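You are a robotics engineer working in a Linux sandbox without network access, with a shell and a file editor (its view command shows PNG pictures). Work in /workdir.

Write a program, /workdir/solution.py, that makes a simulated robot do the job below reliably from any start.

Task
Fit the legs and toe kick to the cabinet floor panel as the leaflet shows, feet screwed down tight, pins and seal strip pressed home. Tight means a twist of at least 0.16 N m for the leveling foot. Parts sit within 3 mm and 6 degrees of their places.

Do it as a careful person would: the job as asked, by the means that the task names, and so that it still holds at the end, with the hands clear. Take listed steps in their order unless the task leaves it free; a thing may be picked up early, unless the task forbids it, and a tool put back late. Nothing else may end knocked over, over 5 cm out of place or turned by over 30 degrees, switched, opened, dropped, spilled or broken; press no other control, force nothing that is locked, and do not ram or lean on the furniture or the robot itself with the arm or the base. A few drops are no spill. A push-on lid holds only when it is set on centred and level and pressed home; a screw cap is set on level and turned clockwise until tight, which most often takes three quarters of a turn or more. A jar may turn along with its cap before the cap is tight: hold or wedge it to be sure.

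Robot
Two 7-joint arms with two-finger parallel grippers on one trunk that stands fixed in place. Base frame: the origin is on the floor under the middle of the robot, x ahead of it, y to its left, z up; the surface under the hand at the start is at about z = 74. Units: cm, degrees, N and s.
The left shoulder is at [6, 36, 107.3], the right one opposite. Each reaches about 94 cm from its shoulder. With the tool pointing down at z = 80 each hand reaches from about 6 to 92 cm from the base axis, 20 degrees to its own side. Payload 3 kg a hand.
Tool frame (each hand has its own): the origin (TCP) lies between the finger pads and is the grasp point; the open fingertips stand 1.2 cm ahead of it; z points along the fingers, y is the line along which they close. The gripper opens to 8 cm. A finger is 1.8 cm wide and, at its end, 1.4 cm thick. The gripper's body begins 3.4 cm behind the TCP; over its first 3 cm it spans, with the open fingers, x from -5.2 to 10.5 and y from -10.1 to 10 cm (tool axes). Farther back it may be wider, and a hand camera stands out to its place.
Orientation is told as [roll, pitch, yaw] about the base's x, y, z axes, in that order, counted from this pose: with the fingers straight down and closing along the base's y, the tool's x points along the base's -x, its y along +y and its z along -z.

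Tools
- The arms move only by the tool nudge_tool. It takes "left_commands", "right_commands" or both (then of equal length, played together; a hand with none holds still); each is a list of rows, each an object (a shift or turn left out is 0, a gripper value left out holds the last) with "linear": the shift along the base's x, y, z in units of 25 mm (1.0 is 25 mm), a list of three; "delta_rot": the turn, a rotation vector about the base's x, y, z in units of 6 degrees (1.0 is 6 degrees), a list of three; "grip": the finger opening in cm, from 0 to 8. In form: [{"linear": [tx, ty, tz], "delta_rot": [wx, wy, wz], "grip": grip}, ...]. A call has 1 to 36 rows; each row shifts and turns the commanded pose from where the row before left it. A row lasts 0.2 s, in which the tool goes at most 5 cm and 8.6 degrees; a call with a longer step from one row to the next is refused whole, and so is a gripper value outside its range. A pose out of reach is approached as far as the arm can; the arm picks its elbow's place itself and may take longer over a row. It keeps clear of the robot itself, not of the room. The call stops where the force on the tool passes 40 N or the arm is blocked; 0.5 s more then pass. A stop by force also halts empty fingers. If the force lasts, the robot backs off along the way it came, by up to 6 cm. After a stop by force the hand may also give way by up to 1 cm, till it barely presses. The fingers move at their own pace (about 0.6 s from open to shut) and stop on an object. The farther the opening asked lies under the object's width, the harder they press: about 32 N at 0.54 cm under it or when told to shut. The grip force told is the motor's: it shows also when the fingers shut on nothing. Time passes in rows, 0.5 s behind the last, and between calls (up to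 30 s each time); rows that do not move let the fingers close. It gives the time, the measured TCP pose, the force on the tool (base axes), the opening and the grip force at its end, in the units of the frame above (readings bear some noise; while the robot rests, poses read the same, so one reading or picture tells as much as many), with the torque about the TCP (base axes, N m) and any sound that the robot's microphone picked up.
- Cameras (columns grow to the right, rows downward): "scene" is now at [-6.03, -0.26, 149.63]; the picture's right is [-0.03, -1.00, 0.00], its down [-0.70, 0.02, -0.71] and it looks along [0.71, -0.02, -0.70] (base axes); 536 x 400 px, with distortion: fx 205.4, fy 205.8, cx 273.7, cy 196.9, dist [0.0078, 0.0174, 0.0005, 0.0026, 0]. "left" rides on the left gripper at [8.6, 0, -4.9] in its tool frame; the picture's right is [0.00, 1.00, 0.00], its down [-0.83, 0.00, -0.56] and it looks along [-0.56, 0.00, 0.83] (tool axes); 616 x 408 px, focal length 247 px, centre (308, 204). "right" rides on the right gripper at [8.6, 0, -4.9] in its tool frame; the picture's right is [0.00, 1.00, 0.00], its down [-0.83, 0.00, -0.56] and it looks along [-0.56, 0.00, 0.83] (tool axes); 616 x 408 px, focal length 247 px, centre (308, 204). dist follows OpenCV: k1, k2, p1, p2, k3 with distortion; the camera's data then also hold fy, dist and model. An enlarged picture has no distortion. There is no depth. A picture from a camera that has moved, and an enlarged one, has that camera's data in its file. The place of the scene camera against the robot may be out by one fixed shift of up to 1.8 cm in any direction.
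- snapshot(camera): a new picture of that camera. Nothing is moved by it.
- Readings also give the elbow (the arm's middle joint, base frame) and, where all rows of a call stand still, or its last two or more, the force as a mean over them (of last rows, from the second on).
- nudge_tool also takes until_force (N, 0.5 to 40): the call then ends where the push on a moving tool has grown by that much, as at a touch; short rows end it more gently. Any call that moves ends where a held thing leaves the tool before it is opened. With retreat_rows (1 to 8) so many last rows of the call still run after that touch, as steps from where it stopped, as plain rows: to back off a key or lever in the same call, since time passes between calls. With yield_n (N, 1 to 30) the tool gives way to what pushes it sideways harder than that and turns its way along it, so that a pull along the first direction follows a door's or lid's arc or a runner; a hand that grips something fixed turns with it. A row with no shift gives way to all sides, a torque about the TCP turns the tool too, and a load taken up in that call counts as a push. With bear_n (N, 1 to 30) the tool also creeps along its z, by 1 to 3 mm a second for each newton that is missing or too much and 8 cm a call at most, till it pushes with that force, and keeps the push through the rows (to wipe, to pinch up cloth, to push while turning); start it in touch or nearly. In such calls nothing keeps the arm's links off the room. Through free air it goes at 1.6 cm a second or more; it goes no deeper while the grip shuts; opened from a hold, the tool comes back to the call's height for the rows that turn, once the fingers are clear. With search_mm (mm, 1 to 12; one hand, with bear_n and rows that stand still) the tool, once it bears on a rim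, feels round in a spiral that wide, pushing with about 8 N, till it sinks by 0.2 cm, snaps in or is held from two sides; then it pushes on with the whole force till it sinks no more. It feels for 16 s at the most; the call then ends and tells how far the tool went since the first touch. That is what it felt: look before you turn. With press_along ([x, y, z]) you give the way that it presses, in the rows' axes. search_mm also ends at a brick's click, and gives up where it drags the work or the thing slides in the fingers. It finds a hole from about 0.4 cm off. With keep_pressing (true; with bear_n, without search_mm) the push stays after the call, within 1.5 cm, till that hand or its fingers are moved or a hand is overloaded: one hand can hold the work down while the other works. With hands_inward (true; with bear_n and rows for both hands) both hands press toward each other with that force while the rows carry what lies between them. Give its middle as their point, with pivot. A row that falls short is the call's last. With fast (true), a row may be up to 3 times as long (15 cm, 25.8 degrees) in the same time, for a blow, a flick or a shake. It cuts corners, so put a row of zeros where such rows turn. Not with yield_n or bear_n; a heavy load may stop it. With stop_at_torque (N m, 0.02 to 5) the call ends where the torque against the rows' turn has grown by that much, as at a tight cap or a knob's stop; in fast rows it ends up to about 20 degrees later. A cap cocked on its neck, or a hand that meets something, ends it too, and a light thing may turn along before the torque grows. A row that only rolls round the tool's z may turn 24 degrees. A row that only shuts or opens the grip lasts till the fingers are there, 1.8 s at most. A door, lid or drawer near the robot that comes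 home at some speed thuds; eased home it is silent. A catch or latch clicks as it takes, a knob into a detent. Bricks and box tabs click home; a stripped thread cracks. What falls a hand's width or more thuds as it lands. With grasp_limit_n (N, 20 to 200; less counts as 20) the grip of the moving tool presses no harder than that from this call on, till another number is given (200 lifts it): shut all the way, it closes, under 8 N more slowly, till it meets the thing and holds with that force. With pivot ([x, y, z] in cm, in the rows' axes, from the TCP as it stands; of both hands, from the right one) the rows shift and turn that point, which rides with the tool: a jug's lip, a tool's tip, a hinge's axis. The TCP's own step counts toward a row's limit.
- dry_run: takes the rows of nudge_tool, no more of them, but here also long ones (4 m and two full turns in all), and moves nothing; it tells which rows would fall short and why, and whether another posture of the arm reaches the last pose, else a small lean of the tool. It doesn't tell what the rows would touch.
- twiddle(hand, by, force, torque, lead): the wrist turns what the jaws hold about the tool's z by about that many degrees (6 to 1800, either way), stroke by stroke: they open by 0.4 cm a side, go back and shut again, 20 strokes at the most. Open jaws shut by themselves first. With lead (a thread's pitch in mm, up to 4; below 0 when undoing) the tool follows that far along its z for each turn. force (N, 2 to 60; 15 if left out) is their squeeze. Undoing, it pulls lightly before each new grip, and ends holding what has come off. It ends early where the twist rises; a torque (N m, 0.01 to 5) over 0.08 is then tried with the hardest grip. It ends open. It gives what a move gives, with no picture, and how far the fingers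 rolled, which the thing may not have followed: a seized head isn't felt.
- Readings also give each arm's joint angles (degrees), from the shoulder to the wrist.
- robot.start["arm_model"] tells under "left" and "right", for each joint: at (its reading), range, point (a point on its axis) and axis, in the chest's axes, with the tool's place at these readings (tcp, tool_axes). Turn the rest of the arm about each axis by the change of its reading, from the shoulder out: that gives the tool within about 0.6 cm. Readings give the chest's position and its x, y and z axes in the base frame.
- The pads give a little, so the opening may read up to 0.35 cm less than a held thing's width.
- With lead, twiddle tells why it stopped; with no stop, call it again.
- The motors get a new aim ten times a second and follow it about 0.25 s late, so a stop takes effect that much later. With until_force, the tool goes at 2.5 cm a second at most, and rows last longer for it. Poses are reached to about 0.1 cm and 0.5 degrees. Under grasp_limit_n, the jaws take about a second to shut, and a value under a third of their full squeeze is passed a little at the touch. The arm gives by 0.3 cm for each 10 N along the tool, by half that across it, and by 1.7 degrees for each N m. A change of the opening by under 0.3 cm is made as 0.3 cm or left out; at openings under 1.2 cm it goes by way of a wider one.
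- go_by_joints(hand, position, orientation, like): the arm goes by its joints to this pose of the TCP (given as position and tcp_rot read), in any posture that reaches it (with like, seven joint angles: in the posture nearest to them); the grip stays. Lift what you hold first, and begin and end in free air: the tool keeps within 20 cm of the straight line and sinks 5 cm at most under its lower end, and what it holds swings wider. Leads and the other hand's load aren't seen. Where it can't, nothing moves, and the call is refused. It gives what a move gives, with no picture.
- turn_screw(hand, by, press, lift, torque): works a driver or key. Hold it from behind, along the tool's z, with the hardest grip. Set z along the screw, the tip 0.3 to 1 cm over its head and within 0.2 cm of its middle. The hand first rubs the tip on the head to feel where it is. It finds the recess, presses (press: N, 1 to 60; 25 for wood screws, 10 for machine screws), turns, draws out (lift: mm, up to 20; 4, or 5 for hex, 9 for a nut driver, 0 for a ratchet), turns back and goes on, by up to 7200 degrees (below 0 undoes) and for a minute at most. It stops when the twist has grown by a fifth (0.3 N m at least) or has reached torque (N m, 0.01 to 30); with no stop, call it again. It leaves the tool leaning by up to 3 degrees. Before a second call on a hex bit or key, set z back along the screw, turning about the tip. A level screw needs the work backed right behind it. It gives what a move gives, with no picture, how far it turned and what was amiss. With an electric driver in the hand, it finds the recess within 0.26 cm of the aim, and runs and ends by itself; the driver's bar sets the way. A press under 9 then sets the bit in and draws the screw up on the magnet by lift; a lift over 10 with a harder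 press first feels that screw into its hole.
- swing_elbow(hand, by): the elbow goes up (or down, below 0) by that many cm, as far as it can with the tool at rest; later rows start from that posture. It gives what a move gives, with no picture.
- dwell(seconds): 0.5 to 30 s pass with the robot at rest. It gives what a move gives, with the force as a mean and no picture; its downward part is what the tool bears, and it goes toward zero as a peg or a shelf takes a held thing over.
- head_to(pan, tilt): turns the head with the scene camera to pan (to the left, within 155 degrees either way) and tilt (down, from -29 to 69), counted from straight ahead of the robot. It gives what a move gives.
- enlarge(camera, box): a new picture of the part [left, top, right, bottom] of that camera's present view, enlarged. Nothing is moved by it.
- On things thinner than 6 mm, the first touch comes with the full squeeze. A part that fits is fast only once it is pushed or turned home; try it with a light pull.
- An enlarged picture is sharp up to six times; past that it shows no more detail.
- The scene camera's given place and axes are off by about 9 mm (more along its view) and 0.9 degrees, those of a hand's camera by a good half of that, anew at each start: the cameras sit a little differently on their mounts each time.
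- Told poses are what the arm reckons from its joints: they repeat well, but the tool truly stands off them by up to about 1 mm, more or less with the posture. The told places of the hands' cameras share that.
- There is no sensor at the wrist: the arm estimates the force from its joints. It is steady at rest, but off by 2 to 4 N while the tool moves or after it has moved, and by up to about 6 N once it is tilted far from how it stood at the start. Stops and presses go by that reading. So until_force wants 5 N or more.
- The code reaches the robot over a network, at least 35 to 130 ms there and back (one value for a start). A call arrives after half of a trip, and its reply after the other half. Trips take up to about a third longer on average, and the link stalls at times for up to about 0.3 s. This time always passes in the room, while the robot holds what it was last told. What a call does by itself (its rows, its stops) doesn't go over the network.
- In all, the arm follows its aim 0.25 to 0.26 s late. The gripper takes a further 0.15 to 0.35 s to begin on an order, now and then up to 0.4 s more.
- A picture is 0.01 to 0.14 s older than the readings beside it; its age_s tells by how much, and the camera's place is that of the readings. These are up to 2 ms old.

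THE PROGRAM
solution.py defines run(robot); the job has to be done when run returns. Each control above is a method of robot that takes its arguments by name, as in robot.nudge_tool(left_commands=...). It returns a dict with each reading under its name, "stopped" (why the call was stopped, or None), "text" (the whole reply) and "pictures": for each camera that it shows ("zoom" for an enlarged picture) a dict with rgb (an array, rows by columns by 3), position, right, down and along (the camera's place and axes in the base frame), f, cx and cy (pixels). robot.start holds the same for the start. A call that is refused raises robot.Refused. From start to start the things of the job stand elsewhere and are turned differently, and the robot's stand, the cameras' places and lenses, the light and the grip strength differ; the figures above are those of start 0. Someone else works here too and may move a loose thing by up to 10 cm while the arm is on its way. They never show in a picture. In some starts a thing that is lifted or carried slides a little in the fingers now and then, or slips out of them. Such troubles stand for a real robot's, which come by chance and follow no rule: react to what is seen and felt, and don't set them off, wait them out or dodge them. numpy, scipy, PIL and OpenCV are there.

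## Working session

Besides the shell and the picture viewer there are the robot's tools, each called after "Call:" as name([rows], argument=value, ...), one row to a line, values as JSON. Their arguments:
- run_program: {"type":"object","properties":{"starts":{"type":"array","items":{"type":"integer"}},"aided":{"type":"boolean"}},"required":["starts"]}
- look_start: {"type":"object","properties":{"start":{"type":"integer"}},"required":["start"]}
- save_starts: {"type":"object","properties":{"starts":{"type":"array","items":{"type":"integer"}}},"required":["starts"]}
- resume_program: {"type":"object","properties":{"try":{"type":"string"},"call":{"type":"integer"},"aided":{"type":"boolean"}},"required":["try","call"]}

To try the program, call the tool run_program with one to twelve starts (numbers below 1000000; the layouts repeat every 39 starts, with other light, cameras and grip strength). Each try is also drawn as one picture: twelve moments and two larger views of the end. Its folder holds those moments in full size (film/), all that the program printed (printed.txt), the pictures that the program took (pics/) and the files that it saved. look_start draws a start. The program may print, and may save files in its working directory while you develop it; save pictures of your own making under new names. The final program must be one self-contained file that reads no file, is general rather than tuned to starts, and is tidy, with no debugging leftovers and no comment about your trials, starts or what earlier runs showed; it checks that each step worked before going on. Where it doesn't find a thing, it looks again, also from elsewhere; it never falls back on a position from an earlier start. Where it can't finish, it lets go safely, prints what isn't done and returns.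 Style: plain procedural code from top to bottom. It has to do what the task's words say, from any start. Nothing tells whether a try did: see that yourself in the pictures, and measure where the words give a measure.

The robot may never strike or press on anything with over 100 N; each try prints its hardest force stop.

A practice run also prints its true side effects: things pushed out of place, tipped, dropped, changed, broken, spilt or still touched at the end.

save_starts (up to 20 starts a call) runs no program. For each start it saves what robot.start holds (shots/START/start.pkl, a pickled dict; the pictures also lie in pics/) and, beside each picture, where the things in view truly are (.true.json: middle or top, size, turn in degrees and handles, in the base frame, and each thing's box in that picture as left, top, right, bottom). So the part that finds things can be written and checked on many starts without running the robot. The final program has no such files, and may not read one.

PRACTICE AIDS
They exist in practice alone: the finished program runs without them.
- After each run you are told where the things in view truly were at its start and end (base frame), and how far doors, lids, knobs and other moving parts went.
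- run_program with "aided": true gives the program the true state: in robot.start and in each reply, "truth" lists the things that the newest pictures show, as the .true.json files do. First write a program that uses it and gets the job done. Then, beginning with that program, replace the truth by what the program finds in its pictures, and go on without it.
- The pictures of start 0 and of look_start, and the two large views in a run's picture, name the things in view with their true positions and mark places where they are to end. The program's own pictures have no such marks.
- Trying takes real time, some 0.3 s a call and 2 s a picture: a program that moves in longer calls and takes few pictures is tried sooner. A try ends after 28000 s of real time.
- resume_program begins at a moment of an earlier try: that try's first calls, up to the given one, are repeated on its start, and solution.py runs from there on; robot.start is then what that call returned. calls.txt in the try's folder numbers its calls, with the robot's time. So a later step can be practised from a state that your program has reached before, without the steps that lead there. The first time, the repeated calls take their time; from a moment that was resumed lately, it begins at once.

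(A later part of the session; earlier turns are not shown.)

Call:
run_program(starts=[205,206,207,208,209,210,211,212,213,214])

```text
start 205: the program ran to its end; ended at 1253 s after 414 calls; force stops 0; side effects: none; picture: runs/028_start205/film.png
truly, at the start (base frame, cm): cabinet floor panel middle [73.7, -0.7, 74.9], turned -84.0 degrees; leg socket middle [59.6, 38.6, 77.1], turned -84.0 degrees; cabinet leg middle [83.7, 42.9, 77.6], turned -106.0 degrees; leg socket middle [60.8, 27.2, 77.1], turned -84.0 degrees; cabinet leg middle [94.8, 28.9, 77.6], turned -126.0 degrees; leg socket middle [67.6, 39.4, 77.1], turned -84.0 degrees; cabinet leg middle [83.5, 31.5, 77.6], turned -78.0 degrees; leg socket middle [68.8, 28.0, 77.1], turned -84.0 degrees; cabinet leg middle [84.9, 22.2, 77.6], turned -91.0 degrees; toe kick clip middle [82.9, -34.9, 75.7], turned -78.0 degrees; toe kick clip middle [90.8, -35.8, 75.7], turned -74.0 degrees; toe kick board middle [72.7, -22.1, 78.7], turned 0.0 degrees; locking pin middle [74.4, 42.3, 76.3], turned -84.0 degrees; leveling foot middle [61.4, -34.4, 76.3], turned -88.0 degrees; locking pin middle [74.9, 36.8, 76.3], turned -84.0 degrees; leveling foot middle [61.8, -42.6, 76.3], turned -88.0 degrees
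truly, at the end (base frame, cm): cabinet floor panel middle [62.4, 0.1, 74.9], turned -89.0 degrees; leg socket middle [52.9, -10.0, 76.3], turned 89.0 degrees; cabinet leg middle [52.9, -11.2, 79.9], turned 179.0 degrees; leg socket middle [52.8, 10.1, 76.3], turned -91.0 degrees; cabinet leg middle [52.8, 11.2, 79.9], turned -92.0 degrees; leg socket middle [69.9, -9.9, 76.3], turned 89.0 degrees; cabinet leg middle [69.8, 11.4, 79.9], turned -91.0 degrees; leg socket middle [69.8, 10.3, 76.3], turned -91.0 degrees; cabinet leg middle [69.9, -11.0, 79.9], turned -91.0 degrees; toe kick clip middle [70.6, 11.4, 79.7], turned -90.0 degrees; toe kick clip middle [70.6, -11.0, 79.7], turned -90.0 degrees; toe kick board middle [73.8, 0.2, 79.9], turned -90.0 degrees; locking pin middle [69.9, -7.4, 76.0], turned -130.0 degrees; leveling foot middle [69.8, 11.4, 83.2], turned -108.0 degrees; locking pin middle [69.8, 7.8, 76.0], turned -160.0 degrees; leveling foot middle [69.9, -11.0, 83.2], turned 119.0 degrees
Done.

start 206: the program ran to its end; ended at 1231 s after 416 calls; force stops 0; side effects: none; picture: runs/028_start206/film.png
truly, at the start (base frame, cm): cabinet floor panel middle [71.0, 0.5, 74.9], turned -91.0 degrees; leg socket middle [59.1, 37.1, 77.1], turned -91.0 degrees; cabinet leg middle [85.2, 42.3, 77.6], turned -120.0 degrees; leg socket middle [58.9, 25.6, 77.1], turned -91.0 degrees; cabinet leg middle [83.0, 33.1, 77.6], turned -86.0 degrees; leg socket middle [67.1, 36.9, 77.1], turned -91.0 degrees; cabinet leg middle [89.5, 21.1, 77.6], turned -72.0 degrees; leg socket middle [66.9, 25.4, 77.1], turned -91.0 degrees; cabinet leg middle [80.2, 24.7, 77.6], turned -91.0 degrees; toe kick clip middle [84.1, -34.5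, 75.7], turned -107.0 degrees; toe kick clip middle [84.6, -41.7, 75.7], turned -89.0 degrees; toe kick board middle [73.2, -22.0, 78.7], turned -5.0 degrees; locking pin middle [74.1, 39.0, 76.3], turned -91.0 degrees; leveling foot middle [58.3, -34.2, 76.3], turned -96.0 degrees; locking pin middle [74.0, 33.5, 76.3], turned -91.0 degrees; leveling foot middle [57.4, -42.3, 76.3], turned -96.0 degrees
truly, at the end (base frame, cm): cabinet floor panel middle [62.4, 0.2, 74.9], turned -90.0 degrees; leg socket middle [52.8, -9.8, 76.3], turned 88.0 degrees; cabinet leg middle [53.0, 11.5, 79.9], turned 176.0 degrees; leg socket middle [52.9, 10.3, 76.3], turned -92.0 degrees; cabinet leg middle [69.9, 11.4, 79.9], turned -91.0 degrees; leg socket middle [69.8, -9.8, 76.3], turned 88.0 degrees; cabinet leg middle [52.8, -11.0, 79.9], turned -93.0 degrees; leg socket middle [69.9, 10.2, 76.3], turned -90.0 degrees; cabinet leg middle [69.8, -11.0, 79.9], turned -93.0 degrees; toe kick clip middle [70.5, 11.4, 79.7], turned -90.0 degrees; toe kick clip middle [70.5, -11.0, 79.7], turned -91.0 degrees; toe kick board middle [73.6, 0.2, 79.9], turned -90.0 degrees; locking pin middle [69.8, -7.4, 76.0], turned -147.0 degrees; leveling foot middle [69.9, 11.4, 83.2], turned -127.0 degrees; locking pin middle [69.9, 7.8, 76.0], turned -135.0 degrees; leveling foot middle [69.8, -11.0, 83.2], turned -163.0 degrees
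Done.

start 207: the program ran to its end; ended at 1304 s after 434 calls; force stops 0; side effects: none; picture: runs/028_start207/film.png
truly, at the start (base frame, cm): cabinet floor panel middle [72.7, 1.3, 74.9], turned -93.0 degrees; leg socket middle [59.6, 38.3, 77.1], turned -97.0 degrees; cabinet leg middle [95.3, 36.9, 77.6], turned -54.0 degrees; leg socket middle [58.3, 26.8, 77.1], turned -97.0 degrees; cabinet leg middle [90.7, 26.3, 77.6], turned -81.0 degrees; leg socket middle [67.5, 37.3, 77.1], turned -97.0 degrees; cabinet leg middle [84.7, 27.6, 77.6], turned -108.0 degrees; leg socket middle [66.2, 25.9, 77.1], turned -97.0 degrees; cabinet leg middle [82.9, 21.3, 77.6], turned -102.0 degrees; toe kick clip middle [77.7, -32.8, 75.7], turned -86.0 degrees; toe kick clip middle [84.4, -43.9, 75.7], turned -86.0 degrees; toe kick board middle [70.2, -20.8, 78.7], turned 1.0 degrees; locking pin middle [74.7, 38.7, 76.3], turned -97.0 degrees; leveling foot middle [59.2, -35.9, 76.3], turned -84.0 degrees; locking pin middle [74.1, 33.2, 76.3], turned -97.0 degrees; leveling foot middle [60.1, -44.1, 76.3], turned -84.0 degrees
truly, at the end (base frame, cm): cabinet floor panel middle [62.3, 0.2, 74.9], turned -89.0 degrees; leg socket middle [53.0, -10.1, 76.3], turned 90.0 degrees; cabinet leg middle [52.6, 11.2, 79.9], turned -2.0 degrees; leg socket middle [52.6, 10.0, 76.3], turned -90.0 degrees; cabinet leg middle [53.0, -11.2, 79.9], turned -92.0 degrees; leg socket middle [70.0, -9.7, 76.3], turned 90.0 degrees; cabinet leg middle [69.6, 11.5, 79.9], turned -91.0 degrees; leg socket middle [69.6, 10.4, 76.3], turned -90.0 degrees; cabinet leg middle [70.0, -10.9, 79.9], turned -91.0 degrees; toe kick clip middle [70.3, 11.5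, 79.7], turned -89.0 degrees; toe kick clip middle [70.6, -10.8, 79.7], turned -89.0 degrees; toe kick board middle [73.6, 0.4, 79.9], turned -89.0 degrees; locking pin middle [69.9, -7.3, 76.0], turned -138.0 degrees; leveling foot middle [69.6, 11.5, 83.2], turned -99.0 degrees; locking pin middle [69.6, 7.9, 76.0], turned -125.0 degrees; leveling foot middle [70.0, -10.9, 83.2], turned 124.0 degrees
the seal slipped out of the fingers
Done.

start 208: the program ran to its end; ended at 1241 s after 411 calls; force stops 0; side effects: none; picture: runs/028_start208/film.png
truly, at the start (base frame, cm): cabinet floor panel middle [69.2, 0.6, 74.9], turned -91.0 degrees; leg socket middle [57.2, 37.2, 77.1], turned -86.0 degrees; cabinet leg middle [88.8, 41.7, 77.6], turned -62.0 degrees; leg socket middle [57.9, 25.7, 77.1], turned -86.0 degrees; cabinet leg middle [87.3, 34.5, 77.6], turned -97.0 degrees; leg socket middle [65.1, 37.7, 77.1], turned -86.0 degrees; cabinet leg middle [80.4, 30.2, 77.6], turned -70.0 degrees; leg socket middle [65.9, 26.2, 77.1], turned -86.0 degrees; cabinet leg middle [82.7, 21.5, 77.6], turned -97.0 degrees; toe kick clip middle [87.6, -34.1, 75.7], turned -92.0 degrees; toe kick clip middle [78.2, -39.6, 75.7], turned -93.0 degrees; toe kick board middle [70.1, -21.1, 78.7], turned 1.0 degrees; locking pin middle [72.0, 40.3, 76.3], turned -86.0 degrees; leveling foot middle [58.7, -33.7, 76.3], turned -93.0 degrees; locking pin middle [72.3, 34.8, 76.3], turned -86.0 degrees; leveling foot middle [58.3, -41.9, 76.3], turned -93.0 degrees
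truly, at the end (base frame, cm): cabinet floor panel middle [62.5, 0.3, 74.9], turned -89.0 degrees; leg socket middle [53.1, -9.9, 76.3], turned 89.0 degrees; cabinet leg middle [52.9, 11.3, 79.9], turned -93.0 degrees; leg socket middle [52.9, 10.2, 76.3], turned -91.0 degrees; cabinet leg middle [53.1, -11.1, 79.9], turned 177.0 degrees; leg socket middle [70.2, -9.7, 76.4], turned 91.0 degrees; cabinet leg middle [69.9, 11.5, 79.9], turned -91.0 degrees; leg socket middle [69.9, 10.4, 76.3], turned -91.0 degrees; cabinet leg middle [70.4, -10.9, 80.0], turned -89.0 degrees; toe kick clip middle [71.1, -10.8, 80.0], turned -89.0 degrees; toe kick clip middle [70.7, 11.5, 79.7], turned -89.0 degrees; toe kick board middle [74.2, 0.4, 79.9], turned -89.0 degrees; locking pin middle [70.1, -7.2, 76.0], turned -131.0 degrees; leveling foot middle [69.9, 11.5, 83.2], turned -116.0 degrees; locking pin middle [69.9, 8.0, 76.0], turned -112.0 degrees; leveling foot middle [70.6, -10.9, 83.3], turned 121.0 degrees
Done.

start 209: the program ran to its end; ended at 1263 s after 416 calls; force stops 0; side effects: none; picture: runs/028_start209/film.png
truly, at the start (base frame, cm): cabinet floor panel middle [75.6, 0.1, 74.9], turned -86.0 degrees; leg socket middle [60.0, 39.9, 77.1], turned -97.0 degrees; cabinet leg middle [90.9, 39.9, 77.6], turned -81.0 degrees; leg socket middle [58.6, 28.5, 77.1], turned -97.0 degrees; cabinet leg middle [81.3, 37.3, 77.6], turned -100.0 degrees; leg socket middle [68.0, 39.0, 77.1], turned -97.0 degrees; cabinet leg middle [81.7, 29.1, 77.6], turned -76.0 degrees; leg socket middle [66.5, 27.5, 77.1], turned -97.0 degrees; cabinet leg middle [85.3, 22.2, 77.6], turned -101.0 degrees; toe kick clip middle [78.2, -36.2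, 75.7], turned -91.0 degrees; toe kick clip middle [90.9, -39.4, 75.7], turned -120.0 degrees; toe kick board middle [72.0, -22.6, 78.7], turned 1.0 degrees; locking pin middle [75.2, 40.2, 76.3], turned -97.0 degrees; leveling foot middle [61.2, -33.9, 76.3], turned -89.0 degrees; locking pin middle [74.5, 34.8, 76.3], turned -97.0 degrees; leveling foot middle [61.3, -42.1, 76.3], turned -89.0 degrees
truly, at the end (base frame, cm): cabinet floor panel middle [62.3, 0.1, 74.9], turned -89.0 degrees; leg socket middle [52.8, -10.0, 76.3], turned 89.0 degrees; cabinet leg middle [52.7, 11.2, 79.9], turned -93.0 degrees; leg socket middle [52.7, 10.1, 76.3], turned -91.0 degrees; cabinet leg middle [52.8, -11.2, 79.9], turned 178.0 degrees; leg socket middle [69.8, -9.9, 76.3], turned 90.0 degrees; cabinet leg middle [69.9, -11.0, 79.9], turned -92.0 degrees; leg socket middle [69.6, 10.3, 76.3], turned -90.0 degrees; cabinet leg middle [69.6, 11.4, 79.9], turned -90.0 degrees; toe kick clip middle [70.3, 11.5, 79.7], turned -87.0 degrees; toe kick clip middle [70.6, -10.9, 79.7], turned -88.0 degrees; toe kick board middle [73.6, 0.4, 79.9], turned -89.0 degrees; locking pin middle [69.8, -7.4, 76.0], turned -137.0 degrees; leveling foot middle [69.6, 11.4, 83.2], turned 143.0 degrees; locking pin middle [69.7, 7.8, 76.0], turned 170.0 degrees; leveling foot middle [69.9, -11.0, 83.2], turned 137.0 degrees
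Done.

start 210: the program ran to its end; ended at 1251 s after 410 calls; force stops 0; side effects: none; picture: runs/028_start210/film.png
truly, at the start (base frame, cm): cabinet floor panel middle [76.5, 1.3, 74.9], turned -90.0 degrees; leg socket middle [61.0, 38.6, 77.1], turned -99.0 degrees; cabinet leg middle [89.6, 37.7, 77.6], turned -128.0 degrees; leg socket middle [59.1, 27.3, 77.1], turned -99.0 degrees; cabinet leg middle [91.3, 28.3, 77.6], turned -107.0 degrees; leg socket middle [68.9, 37.4, 77.1], turned -99.0 degrees; cabinet leg middle [84.0, 30.2, 77.6], turned -115.0 degrees; leg socket middle [67.0, 26.0, 77.1], turned -99.0 degrees; cabinet leg middle [84.3, 23.6, 77.6], turned -103.0 degrees; toe kick clip middle [89.1, -34.9, 75.7], turned -90.0 degrees; toe kick clip middle [80.5, -42.5, 75.7], turned -76.0 degrees; toe kick board middle [73.6, -22.8, 78.7], turned 0.0 degrees; locking pin middle [76.2, 38.3, 76.3], turned -99.0 degrees; leveling foot middle [58.7, -35.9, 76.3], turned -85.0 degrees; locking pin middle [75.3, 32.9, 76.3], turned -99.0 degrees; leveling foot middle [59.4, -44.1, 76.3], turned -85.0 degrees
truly, at the end (base frame, cm): cabinet floor panel middle [62.2, -0.1, 74.9], turned -89.0 degrees; leg socket middle [52.9, -10.3, 76.3], turned 89.0 degrees; cabinet leg middle [52.6, 11.0, 79.9], turned 178.0 degrees; leg socket middle [52.6, 9.8, 76.3], turned -90.0 degrees; cabinet leg middle [52.8, -11.4, 79.9], turned 178.0 degrees; leg socket middle [69.9, -10.0, 76.3], turned 90.0 degrees; cabinet leg middle [69.5, 11.3, 79.9], turned -90.0 degrees; leg socket middle [69.5, 10.1, 76.3], turned -89.0 degrees; cabinet leg middle [69.8, -11.1, 79.9], turned -90.0 degrees; toe kick clip middle [70.4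, -11.1, 79.7], turned -89.0 degrees; toe kick clip middle [70.1, 11.3, 79.7], turned -89.0 degrees; toe kick board middle [73.4, 0.2, 79.9], turned -89.0 degrees; locking pin middle [69.8, -7.5, 76.0], turned -130.0 degrees; leveling foot middle [69.5, 11.3, 83.2], turned -97.0 degrees; locking pin middle [69.6, 7.7, 76.0], turned -129.0 degrees; leveling foot middle [69.8, -11.1, 83.2], turned 122.0 degrees
Done.

start 211: the program ran to its end; ended at 1352 s after 453 calls; force stops 0; side effects: none; picture: runs/028_start211/film.png
truly, at the start (base frame, cm): cabinet floor panel middle [70.2, -2.4, 74.9], turned -89.0 degrees; leg socket middle [58.5, 33.8, 77.1], turned -75.0 degrees; cabinet leg middle [92.7, 28.7, 77.6], turned -58.0 degrees; leg socket middle [61.4, 22.7, 77.1], turned -75.0 degrees; cabinet leg middle [85.7, 32.8, 77.6], turned -83.0 degrees; leg socket middle [66.2, 35.9, 77.1], turned -75.0 degrees; cabinet leg middle [84.6, 26.8, 77.6], turned -98.0 degrees; leg socket middle [69.2, 24.8, 77.1], turned -75.0 degrees; cabinet leg middle [85.5, 19.5, 77.6], turned -103.0 degrees; toe kick clip middle [77.8, -33.5, 75.7], turned -84.0 degrees; toe kick clip middle [86.7, -38.6, 75.7], turned -108.0 degrees; toe kick board middle [72.7, -22.1, 78.7], turned 0.0 degrees; locking pin middle [72.4, 39.8, 76.3], turned -75.0 degrees; leveling foot middle [58.7, -35.1, 76.3], turned -84.0 degrees; locking pin middle [73.8, 34.5, 76.3], turned -75.0 degrees; leveling foot middle [59.5, -43.2, 76.3], turned -84.0 degrees
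truly, at the end (base frame, cm): cabinet floor panel middle [62.5, -0.1, 74.9], turned -90.0 degrees; leg socket middle [53.0, -10.2, 76.3], turned 88.0 degrees; cabinet leg middle [53.1, 11.1, 79.9], turned -93.0 degrees; leg socket middle [53.0, 10.0, 76.3], turned -92.0 degrees; cabinet leg middle [52.9, -11.3, 79.9], turned -94.0 degrees; leg socket middle [70.0, -10.2, 76.3], turned 88.0 degrees; cabinet leg middle [70.1, 11.0, 79.9], turned -93.0 degrees; leg socket middle [70.0, 9.9, 76.3], turned -92.0 degrees; cabinet leg middle [69.9, -11.4, 79.9], turned -93.0 degrees; toe kick clip middle [70.8, 11.1, 79.7], turned -90.0 degrees; toe kick clip middle [70.6, -11.4, 79.7], turned -91.0 degrees; toe kick board middle [73.9, -0.1, 79.9], turned -90.0 degrees; locking pin middle [70.0, -7.7, 76.0], turned -123.0 degrees; leveling foot middle [70.1, 11.0, 83.2], turned -113.0 degrees; locking pin middle [70.0, 7.5, 76.0], turned -107.0 degrees; leveling foot middle [69.9, -11.4, 83.2], turned -145.0 degrees
the leg slipped out of the fingers
Done.

start 212: the program ran to its end; ended at 4063 s after 961 calls; force stops 0; side effects: leg tube0 on the floor; picture: runs/028_start212/film.png
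truly, at the start (base frame, cm): cabinet floor panel middle [72.7, -0.4, 74.9], turned -99.0 degrees; leg socket middle [57.9, 36.6, 77.1], turned -87.0 degrees; cabinet leg middle [95.8, 37.5, 77.6], turned -76.0 degrees; leg socket middle [58.6, 25.1, 77.1], turned -87.0 degrees; cabinet leg middle [85.0, 36.8, 77.6], turned -72.0 degrees; leg socket middle [65.9, 37.1, 77.1], turned -87.0 degrees; cabinet leg middle [89.6, 23.9, 77.6], turned -118.0 degrees; leg socket middle [66.5, 25.6, 77.1], turned -87.0 degrees; cabinet leg middle [81.0, 26.3, 77.6], turned -121.0 degrees; toe kick clip middle [81.9, -34.6, 75.7], turned -99.0 degrees; toe kick clip middle [88.8, -42.6, 75.7], turned -83.0 degrees; toe kick board middle [70.0, -22.6, 78.7], turned 2.0 degrees; leveling foot middle [58.1, -34.9, 76.3], turned -89.0 degrees; locking pin middle [73.1, 34.1, 76.3], turned -87.0 degrees; leveling foot middle [58.2, -43.1, 76.3], turned -89.0 degrees; locking pin middle [73.4, 28.6, 76.3], turned -87.0 degrees
truly, at the end (base frame, cm): cabinet floor panel middle [62.5, 0.1, 74.9], turned -90.0 degrees; leg socket middle [52.9, -9.9, 76.3], turned 89.0 degrees; leg socket middle [53.0, 10.1, 76.3], turned -91.0 degrees; cabinet leg middle [70.1, 11.3, 79.9], turned -91.0 degrees; leg socket middle [70.0, -10.0, 76.3], turned 90.0 degrees; cabinet leg middle [52.9, -11.1, 79.9], turned 180.0 degrees; leg socket middle [70.1, 10.1, 76.3], turned -91.0 degrees; cabinet leg middle [70.0, -11.1, 79.9], turned -180.0 degrees; toe kick clip middle [81.9, -34.6, 75.7], turned -99.0 degrees; toe kick clip middle [88.8, -42.6, 75.7], turned -83.0 degrees; toe kick board middle [70.0, -22.6, 78.7], turned 2.0 degrees; locking pin middle [70.0, -7.6, 76.0], turned -131.0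 degrees; leveling foot middle [58.1, -34.9, 76.3], turned -89.0 degrees; locking pin middle [70.0, 7.6, 76.0], turned -120.0 degrees; leveling foot middle [58.2, -43.1, 76.3], turned -89.0 degrees; locking pin middle [53.0, -7.5, 76.0], turned -131.0 degrees
the leg slipped out of the fingers
the leg is not where it was
the leg is not where it was
the leg was not found again
the leg was not found again
the leg was not found again
the leg was not found again
the leg was not found again
the leg was not found again
the leg was not found again
the leg was not found again
the leg was not found again
the leg was not found again
the leg was not found again
Not done: near left leg, far left clip, far right clip, far left foot, far right foot, near left foot, near right foot, board, seal.

start 213: the program ran to its end; ended at 1275 s after 420 calls; force stops 0; side effects: none; picture: runs/028_start213/film.png
truly, at the start (base frame, cm): cabinet floor panel middle [72.9, -1.9, 74.9], turned -89.0 degrees; leg socket middle [61.2, 38.6, 77.1], turned -104.0 degrees; cabinet leg middle [85.2, 41.7, 77.6], turned -99.0 degrees; leg socket middle [58.4, 27.5, 77.1], turned -104.0 degrees; cabinet leg middle [84.4, 33.2, 77.6], turned -78.0 degrees; leg socket middle [69.0, 36.6, 77.1], turned -104.0 degrees; cabinet leg middle [85.6, 26.9, 77.6], turned -96.0 degrees; leg socket middle [66.1, 25.5, 77.1], turned -104.0 degrees; cabinet leg middle [84.3, 19.8, 77.6], turned -83.0 degrees; toe kick clip middle [79.9, -35.4, 75.7], turned -110.0 degrees; toe kick clip middle [82.2, -43.2, 75.7], turned -81.0 degrees; toe kick board middle [73.2, -22.4, 78.7], turned -2.0 degrees; locking pin middle [76.3, 37.0, 76.3], turned -104.0 degrees; leveling foot middle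 [60.3, -35.6, 76.3], turned -81.0 degrees; locking pin middle [74.9, 31.6, 76.3], turned -104.0 degrees; leveling foot middle [61.6, -43.7, 76.3], turned -81.0 degrees
truly, at the end (base frame, cm): cabinet floor panel middle [62.6, 0.0, 74.9], turned -90.0 degrees; leg socket middle [53.1, -10.1, 76.3], turned 89.0 degrees; cabinet leg middle [53.0, 11.1, 79.9], turned -93.0 degrees; leg socket middle [53.0, 10.0, 76.3], turned -91.0 degrees; cabinet leg middle [53.2, -11.3, 79.9], turned -90.0 degrees; leg socket middle [70.1, -10.0, 76.3], turned 89.0 degrees; cabinet leg middle [70.0, 11.3, 79.9], turned -92.0 degrees; leg socket middle [70.0, 10.1, 76.3], turned -91.0 degrees; cabinet leg middle [70.1, -11.1, 79.9], turned -92.0 degrees; toe kick clip middle [70.8, 11.3, 79.7], turned -90.0 degrees; toe kick clip middle [70.7, -11.1, 79.7], turned -90.0 degrees; toe kick board middle [73.9, 0.1, 79.9], turned -90.0 degrees; locking pin middle [70.1, -7.5, 76.0], turned 179.0 degrees; leveling foot middle [70.0, 11.3, 83.2], turned -102.0 degrees; locking pin middle [70.0, 7.7, 76.0], turned -164.0 degrees; leveling foot middle [70.1, -11.1, 83.2], turned 130.0 degrees
Done.

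start 214: the program ran to its end; ended at 1287 s after 425 calls; force stops 0; side effects: none; picture: runs/028_start214/film.png
truly, at the start (base frame, cm): cabinet floor panel middle [75.1, -0.9, 74.9], turned -96.0 degrees; leg socket middle [61.4, 41.0, 77.1], turned -91.0 degrees; cabinet leg middle [95.9, 35.3, 77.6], turned -69.0 degrees; leg socket middle [61.1, 29.5, 77.1], turned -91.0 degrees; cabinet leg middle [91.4, 25.8, 77.6], turned -81.0 degrees; leg socket middle [69.4, 40.8, 77.1], turned -91.0 degrees; cabinet leg middle [76.3, 20.3, 77.6], turned -90.0 degrees; leg socket middle [69.1, 29.3, 77.1], turned -91.0 degrees; cabinet leg middle [84.9, 22.8, 77.6], turned -117.0 degrees; toe kick clip middle [86.7, -35.0, 75.7], turned -74.0 degrees; toe kick clip middle [79.7, -43.4, 75.7], turned -76.0 degrees; toe kick board middle [73.3, -22.2, 78.7], turned -1.0 degrees; locking pin middle [76.4, 42.7, 76.3], turned -91.0 degrees; leveling foot middle [62.0, -34.0, 76.3], turned -87.0 degrees; locking pin middle [76.3, 37.2, 76.3], turned -91.0 degrees; leveling foot middle [62.5, -42.2, 76.3], turned -87.0 degrees
truly, at the end (base frame, cm): cabinet floor panel middle [62.6, 0.3, 74.9], turned -89.0 degrees; leg socket middle [53.2, -9.9, 76.3], turned 89.0 degrees; cabinet leg middle [53.0, 11.4, 79.9], turned -92.0 degrees; leg socket middle [53.0, 10.2, 76.3], turned -91.0 degrees; cabinet leg middle [53.2, -11.0, 79.9], turned -92.0 degrees; leg socket middle [70.2, -9.7, 76.3], turned 89.0 degrees; cabinet leg middle [70.2, -10.8, 79.9], turned -92.0 degrees; leg socket middle [69.9, 10.5, 76.3], turned -89.0 degrees; cabinet leg middle [69.9, 11.6, 79.9], turned -91.0 degrees; toe kick clip middle [70.8, -10.8, 79.7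], turned -89.0 degrees; toe kick clip middle [70.6, 11.6, 79.7], turned -90.0 degrees; toe kick board middle [73.9, 0.5, 79.9], turned -90.0 degrees; locking pin middle [70.2, -7.2, 76.0], turned -131.0 degrees; leveling foot middle [69.9, 11.6, 83.2], turned 158.0 degrees; locking pin middle [70.0, 8.0, 76.0], turned -122.0 degrees; leveling foot middle [70.2, -10.8, 83.2], turned 119.0 degrees
the pin slipped out of the fingers
Done.
```

```bash
cd /workdir; ls runs | tail -15; ls runs/028_start208 | head -50; grep -v "^\[[0-9 ]*\]     " runs/028_start208/log.txt | tail -120
```

```text
026_start201
026_start202
026_start203
026_start204
027_start195
028_start205
028_start206
028_start207
028_start208
028_start209
028_start210
028_start211
028_start212
028_start213
028_start214
calls.txt
cp_boardNone_0.pkl
cp_clip2_0.pkl
cp_clip3_0.pkl
cp_foot0_0.pkl
cp_foot1_0.pkl
cp_foot2_0.pkl
cp_foot3_0.pkl
cp_leg0_0.pkl
cp_leg1_0.pkl
cp_leg2_0.pkl
cp_leg3_0.pkl
cp_pin0_0.pkl
cp_pin1_0.pkl
cp_pin2_0.pkl
cp_pin3_0.pkl
cp_sealNone_0.pkl
cp_socket0_0.pkl
cp_socket1_0.pkl
cp_socket2_0.pkl
cp_socket3_0.pkl
film
film.png
log.txt
pics
printed.txt
solution.py
v001.pkl
v002.pkl
v003.pkl
v004.pkl
v005.pkl
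v006.pkl
v007.pkl
v008.pkl
v009.pkl
v010.pkl
v011.pkl
v012.pkl
v013.pkl
v014.pkl
v015.pkl
v016.pkl
v017.pkl
v018.pkl
v019.pkl
v020.pkl
v021.pkl
v022.pkl
v023.pkl
[184 374] refit work by [ 0.02  -0.002  0.106] [ 0. -0. -0.] score 0.611
[184 374] in place socket 3 [-0.02 -0.   -0.04] yaw -2.4 lean 0.6 score 0.679 None
[187 382] spin 2.359 lowered [ 0.069 -0.026  1.18 ]
[189 384] poked [ 0.067 -0.048  0.6  ]
[192 388] refit work by [ 0.094 -0.012 -0.047] [-0.  -0.   0.2] score 0.575
[192 388] in place socket 3 [ 0.02 -0.02  0.03] yaw 0.9 lean 0.3 score 0.701 None
[196 397] pressed 24 0.183
[198 398] refit work by [-0.065  0.108 -0.121] [0.  0.  0.3] score 0.525
[198 398] in place pin 3 [-0.02 -0.   -0.03] yaw -135.7 lean 0.1 score 0.877 None
[198 398] CHECKPOINT leg3_0 call 198
[198 398] choose leg left cost 0.222 [ 82.8  21.4  80.2 -52.    0.   -0.    0. ] [ 70.2 -10.8  82.4 -44.    0.   -0.    0. ] open 4.6 at [0.  0.  6.2]
[200 402] refit leg by [ 0.118 -0.099  0.016] [-0.2 -0.   0.8] score 0.48
[206 412] held leg by [-0.028 -0.007  0.003] [-0.2  0.1  1.6] score 0.558
[206 412] refit work by [ 0.16  -0.155  0.094] [ 0.  -0.  -0.2] score 0.596
[209 416] lowered [ 0.047  0.014 -0.019] [-0.  -0.1 -0. ]
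[212 419] refit work by [-0.014  0.003 -0.041] [-0.  0.  0.] score 0.581
[212 419] in place leg 3 [ 0.   -0.    0.02] yaw -1.6 lean 0.2 score 0.609 None
[212 419] CHECKPOINT leg2_0 call 212
[212 419] choose leg left cost 0.008 [ 80.5  30.   80.2 -11.4   0.   -0.    0. ] [ 70.   11.4  82.4 -29.2   0.   -0.    0. ] open 4.6 at [0.  0.  6.2]
[214 424] refit leg by [ 0.048  0.029 -0.032] [-0.  -0.1 -0.4] score 0.529
[220 433] held leg by [-0.053 -0.025 -0.017] [-0.2  0.4  0.6] score 0.588
[220 433] refit work by [-0.04   0.039  0.081] [0.  0.  0.1] score 0.595
[223 438] lowered [-0.004 -0.002 -0.046] [ 0.4 -0.1 -0. ]
[226 441] refit work by [-0.034 -0.05  -0.019] [-0.  -0.   0.1] score 0.558
[226 441] in place leg 2 [ 0.01  0.03 -0.04] yaw 89.5 lean 0.1 score 0.678 None
[226 441] CHECKPOINT leg1_0 call 226
[226 441] choose leg left cost 0.645 [87.4 34.4 80.2 -7.9 -1.4 -9.9  0. ] [ 53.3 -11.2  82.5 -89.  -10.   -0.2   0. ] open 4.6 at [0.  0.  6.2]
[228 445] refit leg by [0.171 0.06  0.008] [-0.1 -0.2  1.2] score 0.529
[234 457] held leg by [ 0.026 -0.017 -0.091] [-0.3  0.4 -0.4] score 0.644
[234 457] refit work by [ 0.013 -0.014  0.095] [-0.   0.  -0.4] score 0.525
[237 462] lowered [-0.037 -0.026 -0.025] [ 0.   0.  -0.2]
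[240 465] refit work by [-0.054  0.001 -0.049] [-0.  -0.   0.1] score 0.491
[240 465] in place leg 1 [-0.08  0.03 -0.04] yaw -90.0 lean 0.3 score 0.618 None
[240 465] CHECKPOINT leg0_0 call 240
[240 465] choose leg left cost 0.794 [ 88.9  41.5  80.2 -19.7  -5.1 -14.1   0. ] [ 52.9  11.2  82.5 -44.3 -10.5 -10.7   0. ] open 4.6 at [0.  0.  6.2]
[241 465] dry every row is in reach
[243 471] refit leg by [ 0.168  0.057 -0.026] [-0.1 -0.3  1.5] score 0.474
[249 482] held leg by [ 0.003 -0.02  -0.037] [ 0.   0.3 -0.5] score 0.665
[249 482] refit work by [ 0.072  0.038 -0.007] [-0.  0.  0.] score 0.568
[252 487] lowered [-0.005  0.049 -0.063] [ 0.1  0.1 -0.2]
[255 490] refit work by [-0.007 -0.002 -0.033] [-0.  -0.  -0.1] score 0.514
[255 490] in place leg 0 [ 0.03  0.03 -0.05] yaw 91.7 lean 0.4 score 0.717 None
[255 490] CHECKPOINT clip2_0 call 255
[255 490] choose clip right cost 0.555 [ 77.6 -39.7  75.7  -4.3   0.   -0.    0. ] [70.  11.4 80.4  0.7  0.  -0.   0. ] open 5.7 at [0.   0.   1.65]
[258 500] refit clip by [-0.005  0.026  0.077] [ 0.  -0.1  0.8] score 0.7
[264 511] held clip by [-0.03   0.016  0.04 ] [-0.   0.1  0.1] score 0.562
[264 511] refit work by [-0.098  0.061 -0.001] [ 0.  -0.   0.1] score 0.574
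[267 519] lowered [-0.008 -0.015  0.5  ] [ 0.2  0.1 -0.5]
[270 521] refit work by [-0.025 -0.004 -0.07 ] [-0. -0.  0.] score 0.502
[270 521] in place clip 2 [0.   0.   0.04] yaw 0.0 lean 0.0 score 0.639 None
[270 521] CHECKPOINT clip3_0 call 270
[270 521] choose clip right cost 1.42 [ 86.9 -34.2  75.4  -2.3  -0.2  -5.    0. ] [ 70.1 -10.9  80.7   0.8   0.1  -5.    0. ] open 5.7 at [-0.07  0.    1.45]
[272 528] refit clip by [-0.018  0.102  0.04 ] [ 0.1 -0.1  0.6] score 0.683
[278 538] held clip by [-0.016 -0.005  0.068] [ 0.  -0.1  0.2] score 0.611
[278 538] refit work by [0.175 0.013 0.021] [-0.  -0.  -0.3] score 0.595
[281 545] lowered [-0.025 -0.05   1.136] [-0.1 -0.2  0. ]
[284 548] refit work by [-0.016  0.015  0.002] [ 0. -0. -0.] score 0.528
[284 548] in place clip 3 [0.03 0.03 0.11] yaw -0.9 lean 0.0 score 0.644 None
[284 548] CHECKPOINT foot2_0 call 284
[284 548] choose foot right cost 0.27 [ 58.7 -33.7  78.1 -44.2   0.   -0.    0. ] [ 70.   11.5  84.9 -14.6   0.   -0.    0. ] open 6.15 at [0.   0.   1.45]
[286 554] refit foot by [ 0.003 -0.033  0.012] [0.2 0.2 0.8] score 0.694
[292 565] held foot by [-0.027 -0.007  0.051] [ 0.  -0.6 -0.2] score 0.639
[292 565] refit work by [-0.146 -0.024  0.051] [-0.  -0.   0.3] score 0.557
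[295 569] lowered [ 0.027 -0.019  1.37 ] [-0.  -0.5  0.2]
[299 674] refit work by [-0.009  0.018 -0.017] [-0.   0.  -0.4] score 0.572
[299 674] in place foot 2 [-0.03  0.03 -0.04] yaw 118.6 lean 0.3 score 0.787 None
[299 674] CHECKPOINT foot3_0 call 299
[299 674] choose foot right cost 0.021 [ 58.3 -41.9  78.1  40.2   0.   -0.    0. ] [ 70.  -10.9  84.9  75.3   0.   -0.    0. ] open 6.15 at [0.   0.   1.45]
[301 680] refit foot by [ 0.04  -0.024 -0.03 ] [-0.2  0.  -0.5] score 0.677
[307 690] held foot by [-0.003 -0.039  0.009] [-0.1 -0.2 -1.1] score 0.642
[307 690] refit work by [ 0.132 -0.058  0.027] [-0.   0.   0.2] score 0.482
[310 696] lowered [-0.009 -0.033  1.349] [ 0.3 -0.   0.2]
[314 803] refit work by [-0.071  0.074 -0.066] [-0. -0. -0.] score 0.542
[314 803] in place foot 3 [0.01 0.01 0.01] yaw -60.2 lean 0.2 score 0.754 None
[314 803] CHECKPOINT foot0_0 call 314
[314 803] choose foot right cost 0.005 [ 67.2 -34.2  78.1  31.4   0.   -0.    0. ] [52.9 11.4 84.9 75.5  0.  -0.   0. ] open 6.15 at [0.   0.   1.45]
[316 808] refit foot by [ 0.046 -0.006 -0.026] [-0.   0.1  0.2] score 0.686
[322 819] held foot by [-0.037 -0.039  0.029] [ 0.  -0.1 -0.7] score 0.578
[322 819] refit work by [-0.145 -0.138  0.094] [ 0.   0.  -0.1] score 0.602
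[325 824] lowered [-0.03   0.057  1.446] [-0.1  0.   0. ]
[329 931] refit work by [ 0.068  0.025 -0.089] [-0.  0.  0.] score 0.58
[329 931] in place foot 0 [-0.    0.01  0.  ] yaw 136.2 lean 0.3 score 0.726 None
[329 931] CHECKPOINT foot1_0 call 329
[329 931] choose foot right cost 0.021 [ 66.8 -42.3  78.1  18.2   0.   -0.    0. ] [ 53.  -11.1  84.9  45.4   0.   -0.    0. ] open 6.15 at [0.   0.   1.45]
[331 938] refit foot by [ 0.002 -0.017 -0.014] [-0.2  0.3  2.3] score 0.685
[337 948] held foot by [-0.049 -0.033  0.01 ] [-0.1 -0.5 -0.4] score 0.629
[337 948] refit work by [ 0.092 -0.051  0.045] [0. 0. 0.] score 0.517
[340 953] lowered [-0.01   0.026  1.411] [-0.  -0.1 -0.1]
[344 1060] refit work by [0.012 0.041 0.004] [-0.  0. -0.] score 0.583
[344 1060] in place foot 1 [-0.01 -0.03 -0.  ] yaw -59.0 lean 0.2 score 0.758 None
[344 1060] CHECKPOINT boardNone_0 call 344
[347 1070] refit work by [0.006 0.042 0.076] [-0.   0.   0.2] score 0.554
[347 1070] in place clip 2 [0.05 0.11 0.33] yaw -2.6 lean 0.4 score 0.518 None
[350 1082] refit work by [ 0.001  0.061 -0.055] [-0.   0.  -0.3] score 0.523
[350 1082] in place clip 3 [-0.   -0.05  0.18] yaw -4.0 lean 0.2 score 0.487 None
[350 1082] choose board right cost 0.373 [ 70.2 -20.9  82.  181.    0.   -0.    0. ] [74.3  0.3 83.2 90.3  0.  -0.   0. ] open 3.0 at [0.  0.  7.4]
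[352 1089] refit board by [-0.153  0.097 -0.02 ] [-0.   0.2 -0.1] score 0.791
[361 1107] held board by [ 0.055  0.247 -0.251] [0.2 0.6 0.9] score 0.646
[361 1107] refit work by [ 0.105 -0.076  0.118] [0.  0.  0.3] score 0.581
[362 1112] board 0.6 2.6 [0.609 0.055 2.643] [ 0.  -0.   0.2]
[363 1113] board -0.15 2.5 [-0.121  0.015  2.503] [ 0.  -0.1  0.1]
[364 1114] board -0.15 1.2 [-0.191  0.025  1.163] [ 0.  -0.   0.1]
[365 1116] board 0 -0.15 [-0.011 -0.005  0.063] [-0.3  0.1 -0.3]
[372 1130] refit work by [-0.007  0.014  0.007] [ 0.   0.  -0.1] score 0.541
[372 1130] in place board None [ 0.22 -0.06 -0.05] yaw 0.6 lean 0.3 score 0.769 None
[372 1130] CHECKPOINT sealNone_0 call 372
[372 1130] choose seal right cost 1.363 [ 70.9 -26.7  76.   -2.3   0.   -0.    0. ] [74.6  0.2 85.2 91.2  0.  -0.   0. ] open 3.5 at [0.   0.   1.95]
[375 1147] refit seal by [ 0.138  0.052 -0.049] [-0.  -0.2  0. ] score 0.774
[384 1163] held seal by [ 0.242 -0.006 -0.231] [-0.1  0.1 -0.1] score 0.692
[384 1163] refit work by [-0.021 -0.009  0.016] [0. 0. 0.] score 0.577
[384 1163] in place board None [ 0.27 -0.08 -0.01] yaw 0.7 lean 0.1 score 0.783 None
[385 1172] seal 1.4 [ 0.003 -0.046  1.411] [-0.2 -0.1  0. ]
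[386 1173] seal 1.1 [-0.067  0.034  1.081] [-0.2 -0.   0. ]
[387 1176] seal -0.4 [0.043 0.044 0.151] [ 0.  -0.  -0.1]
[394 1194] pressed 24 0.161
[398 1202] pressed 24 0.161
[404 1218] pressed 24 0.06
[410 1229] refit work by [0.029 0.028 0.006] [ 0. -0.  0.] score 0.611
[410 1229] in place seal None [-0.02  0.02  0.02] yaw -180.0 lean 0.5 score 0.769 None
[411 1241] real 2349.265 cpu 159.488 left []
```

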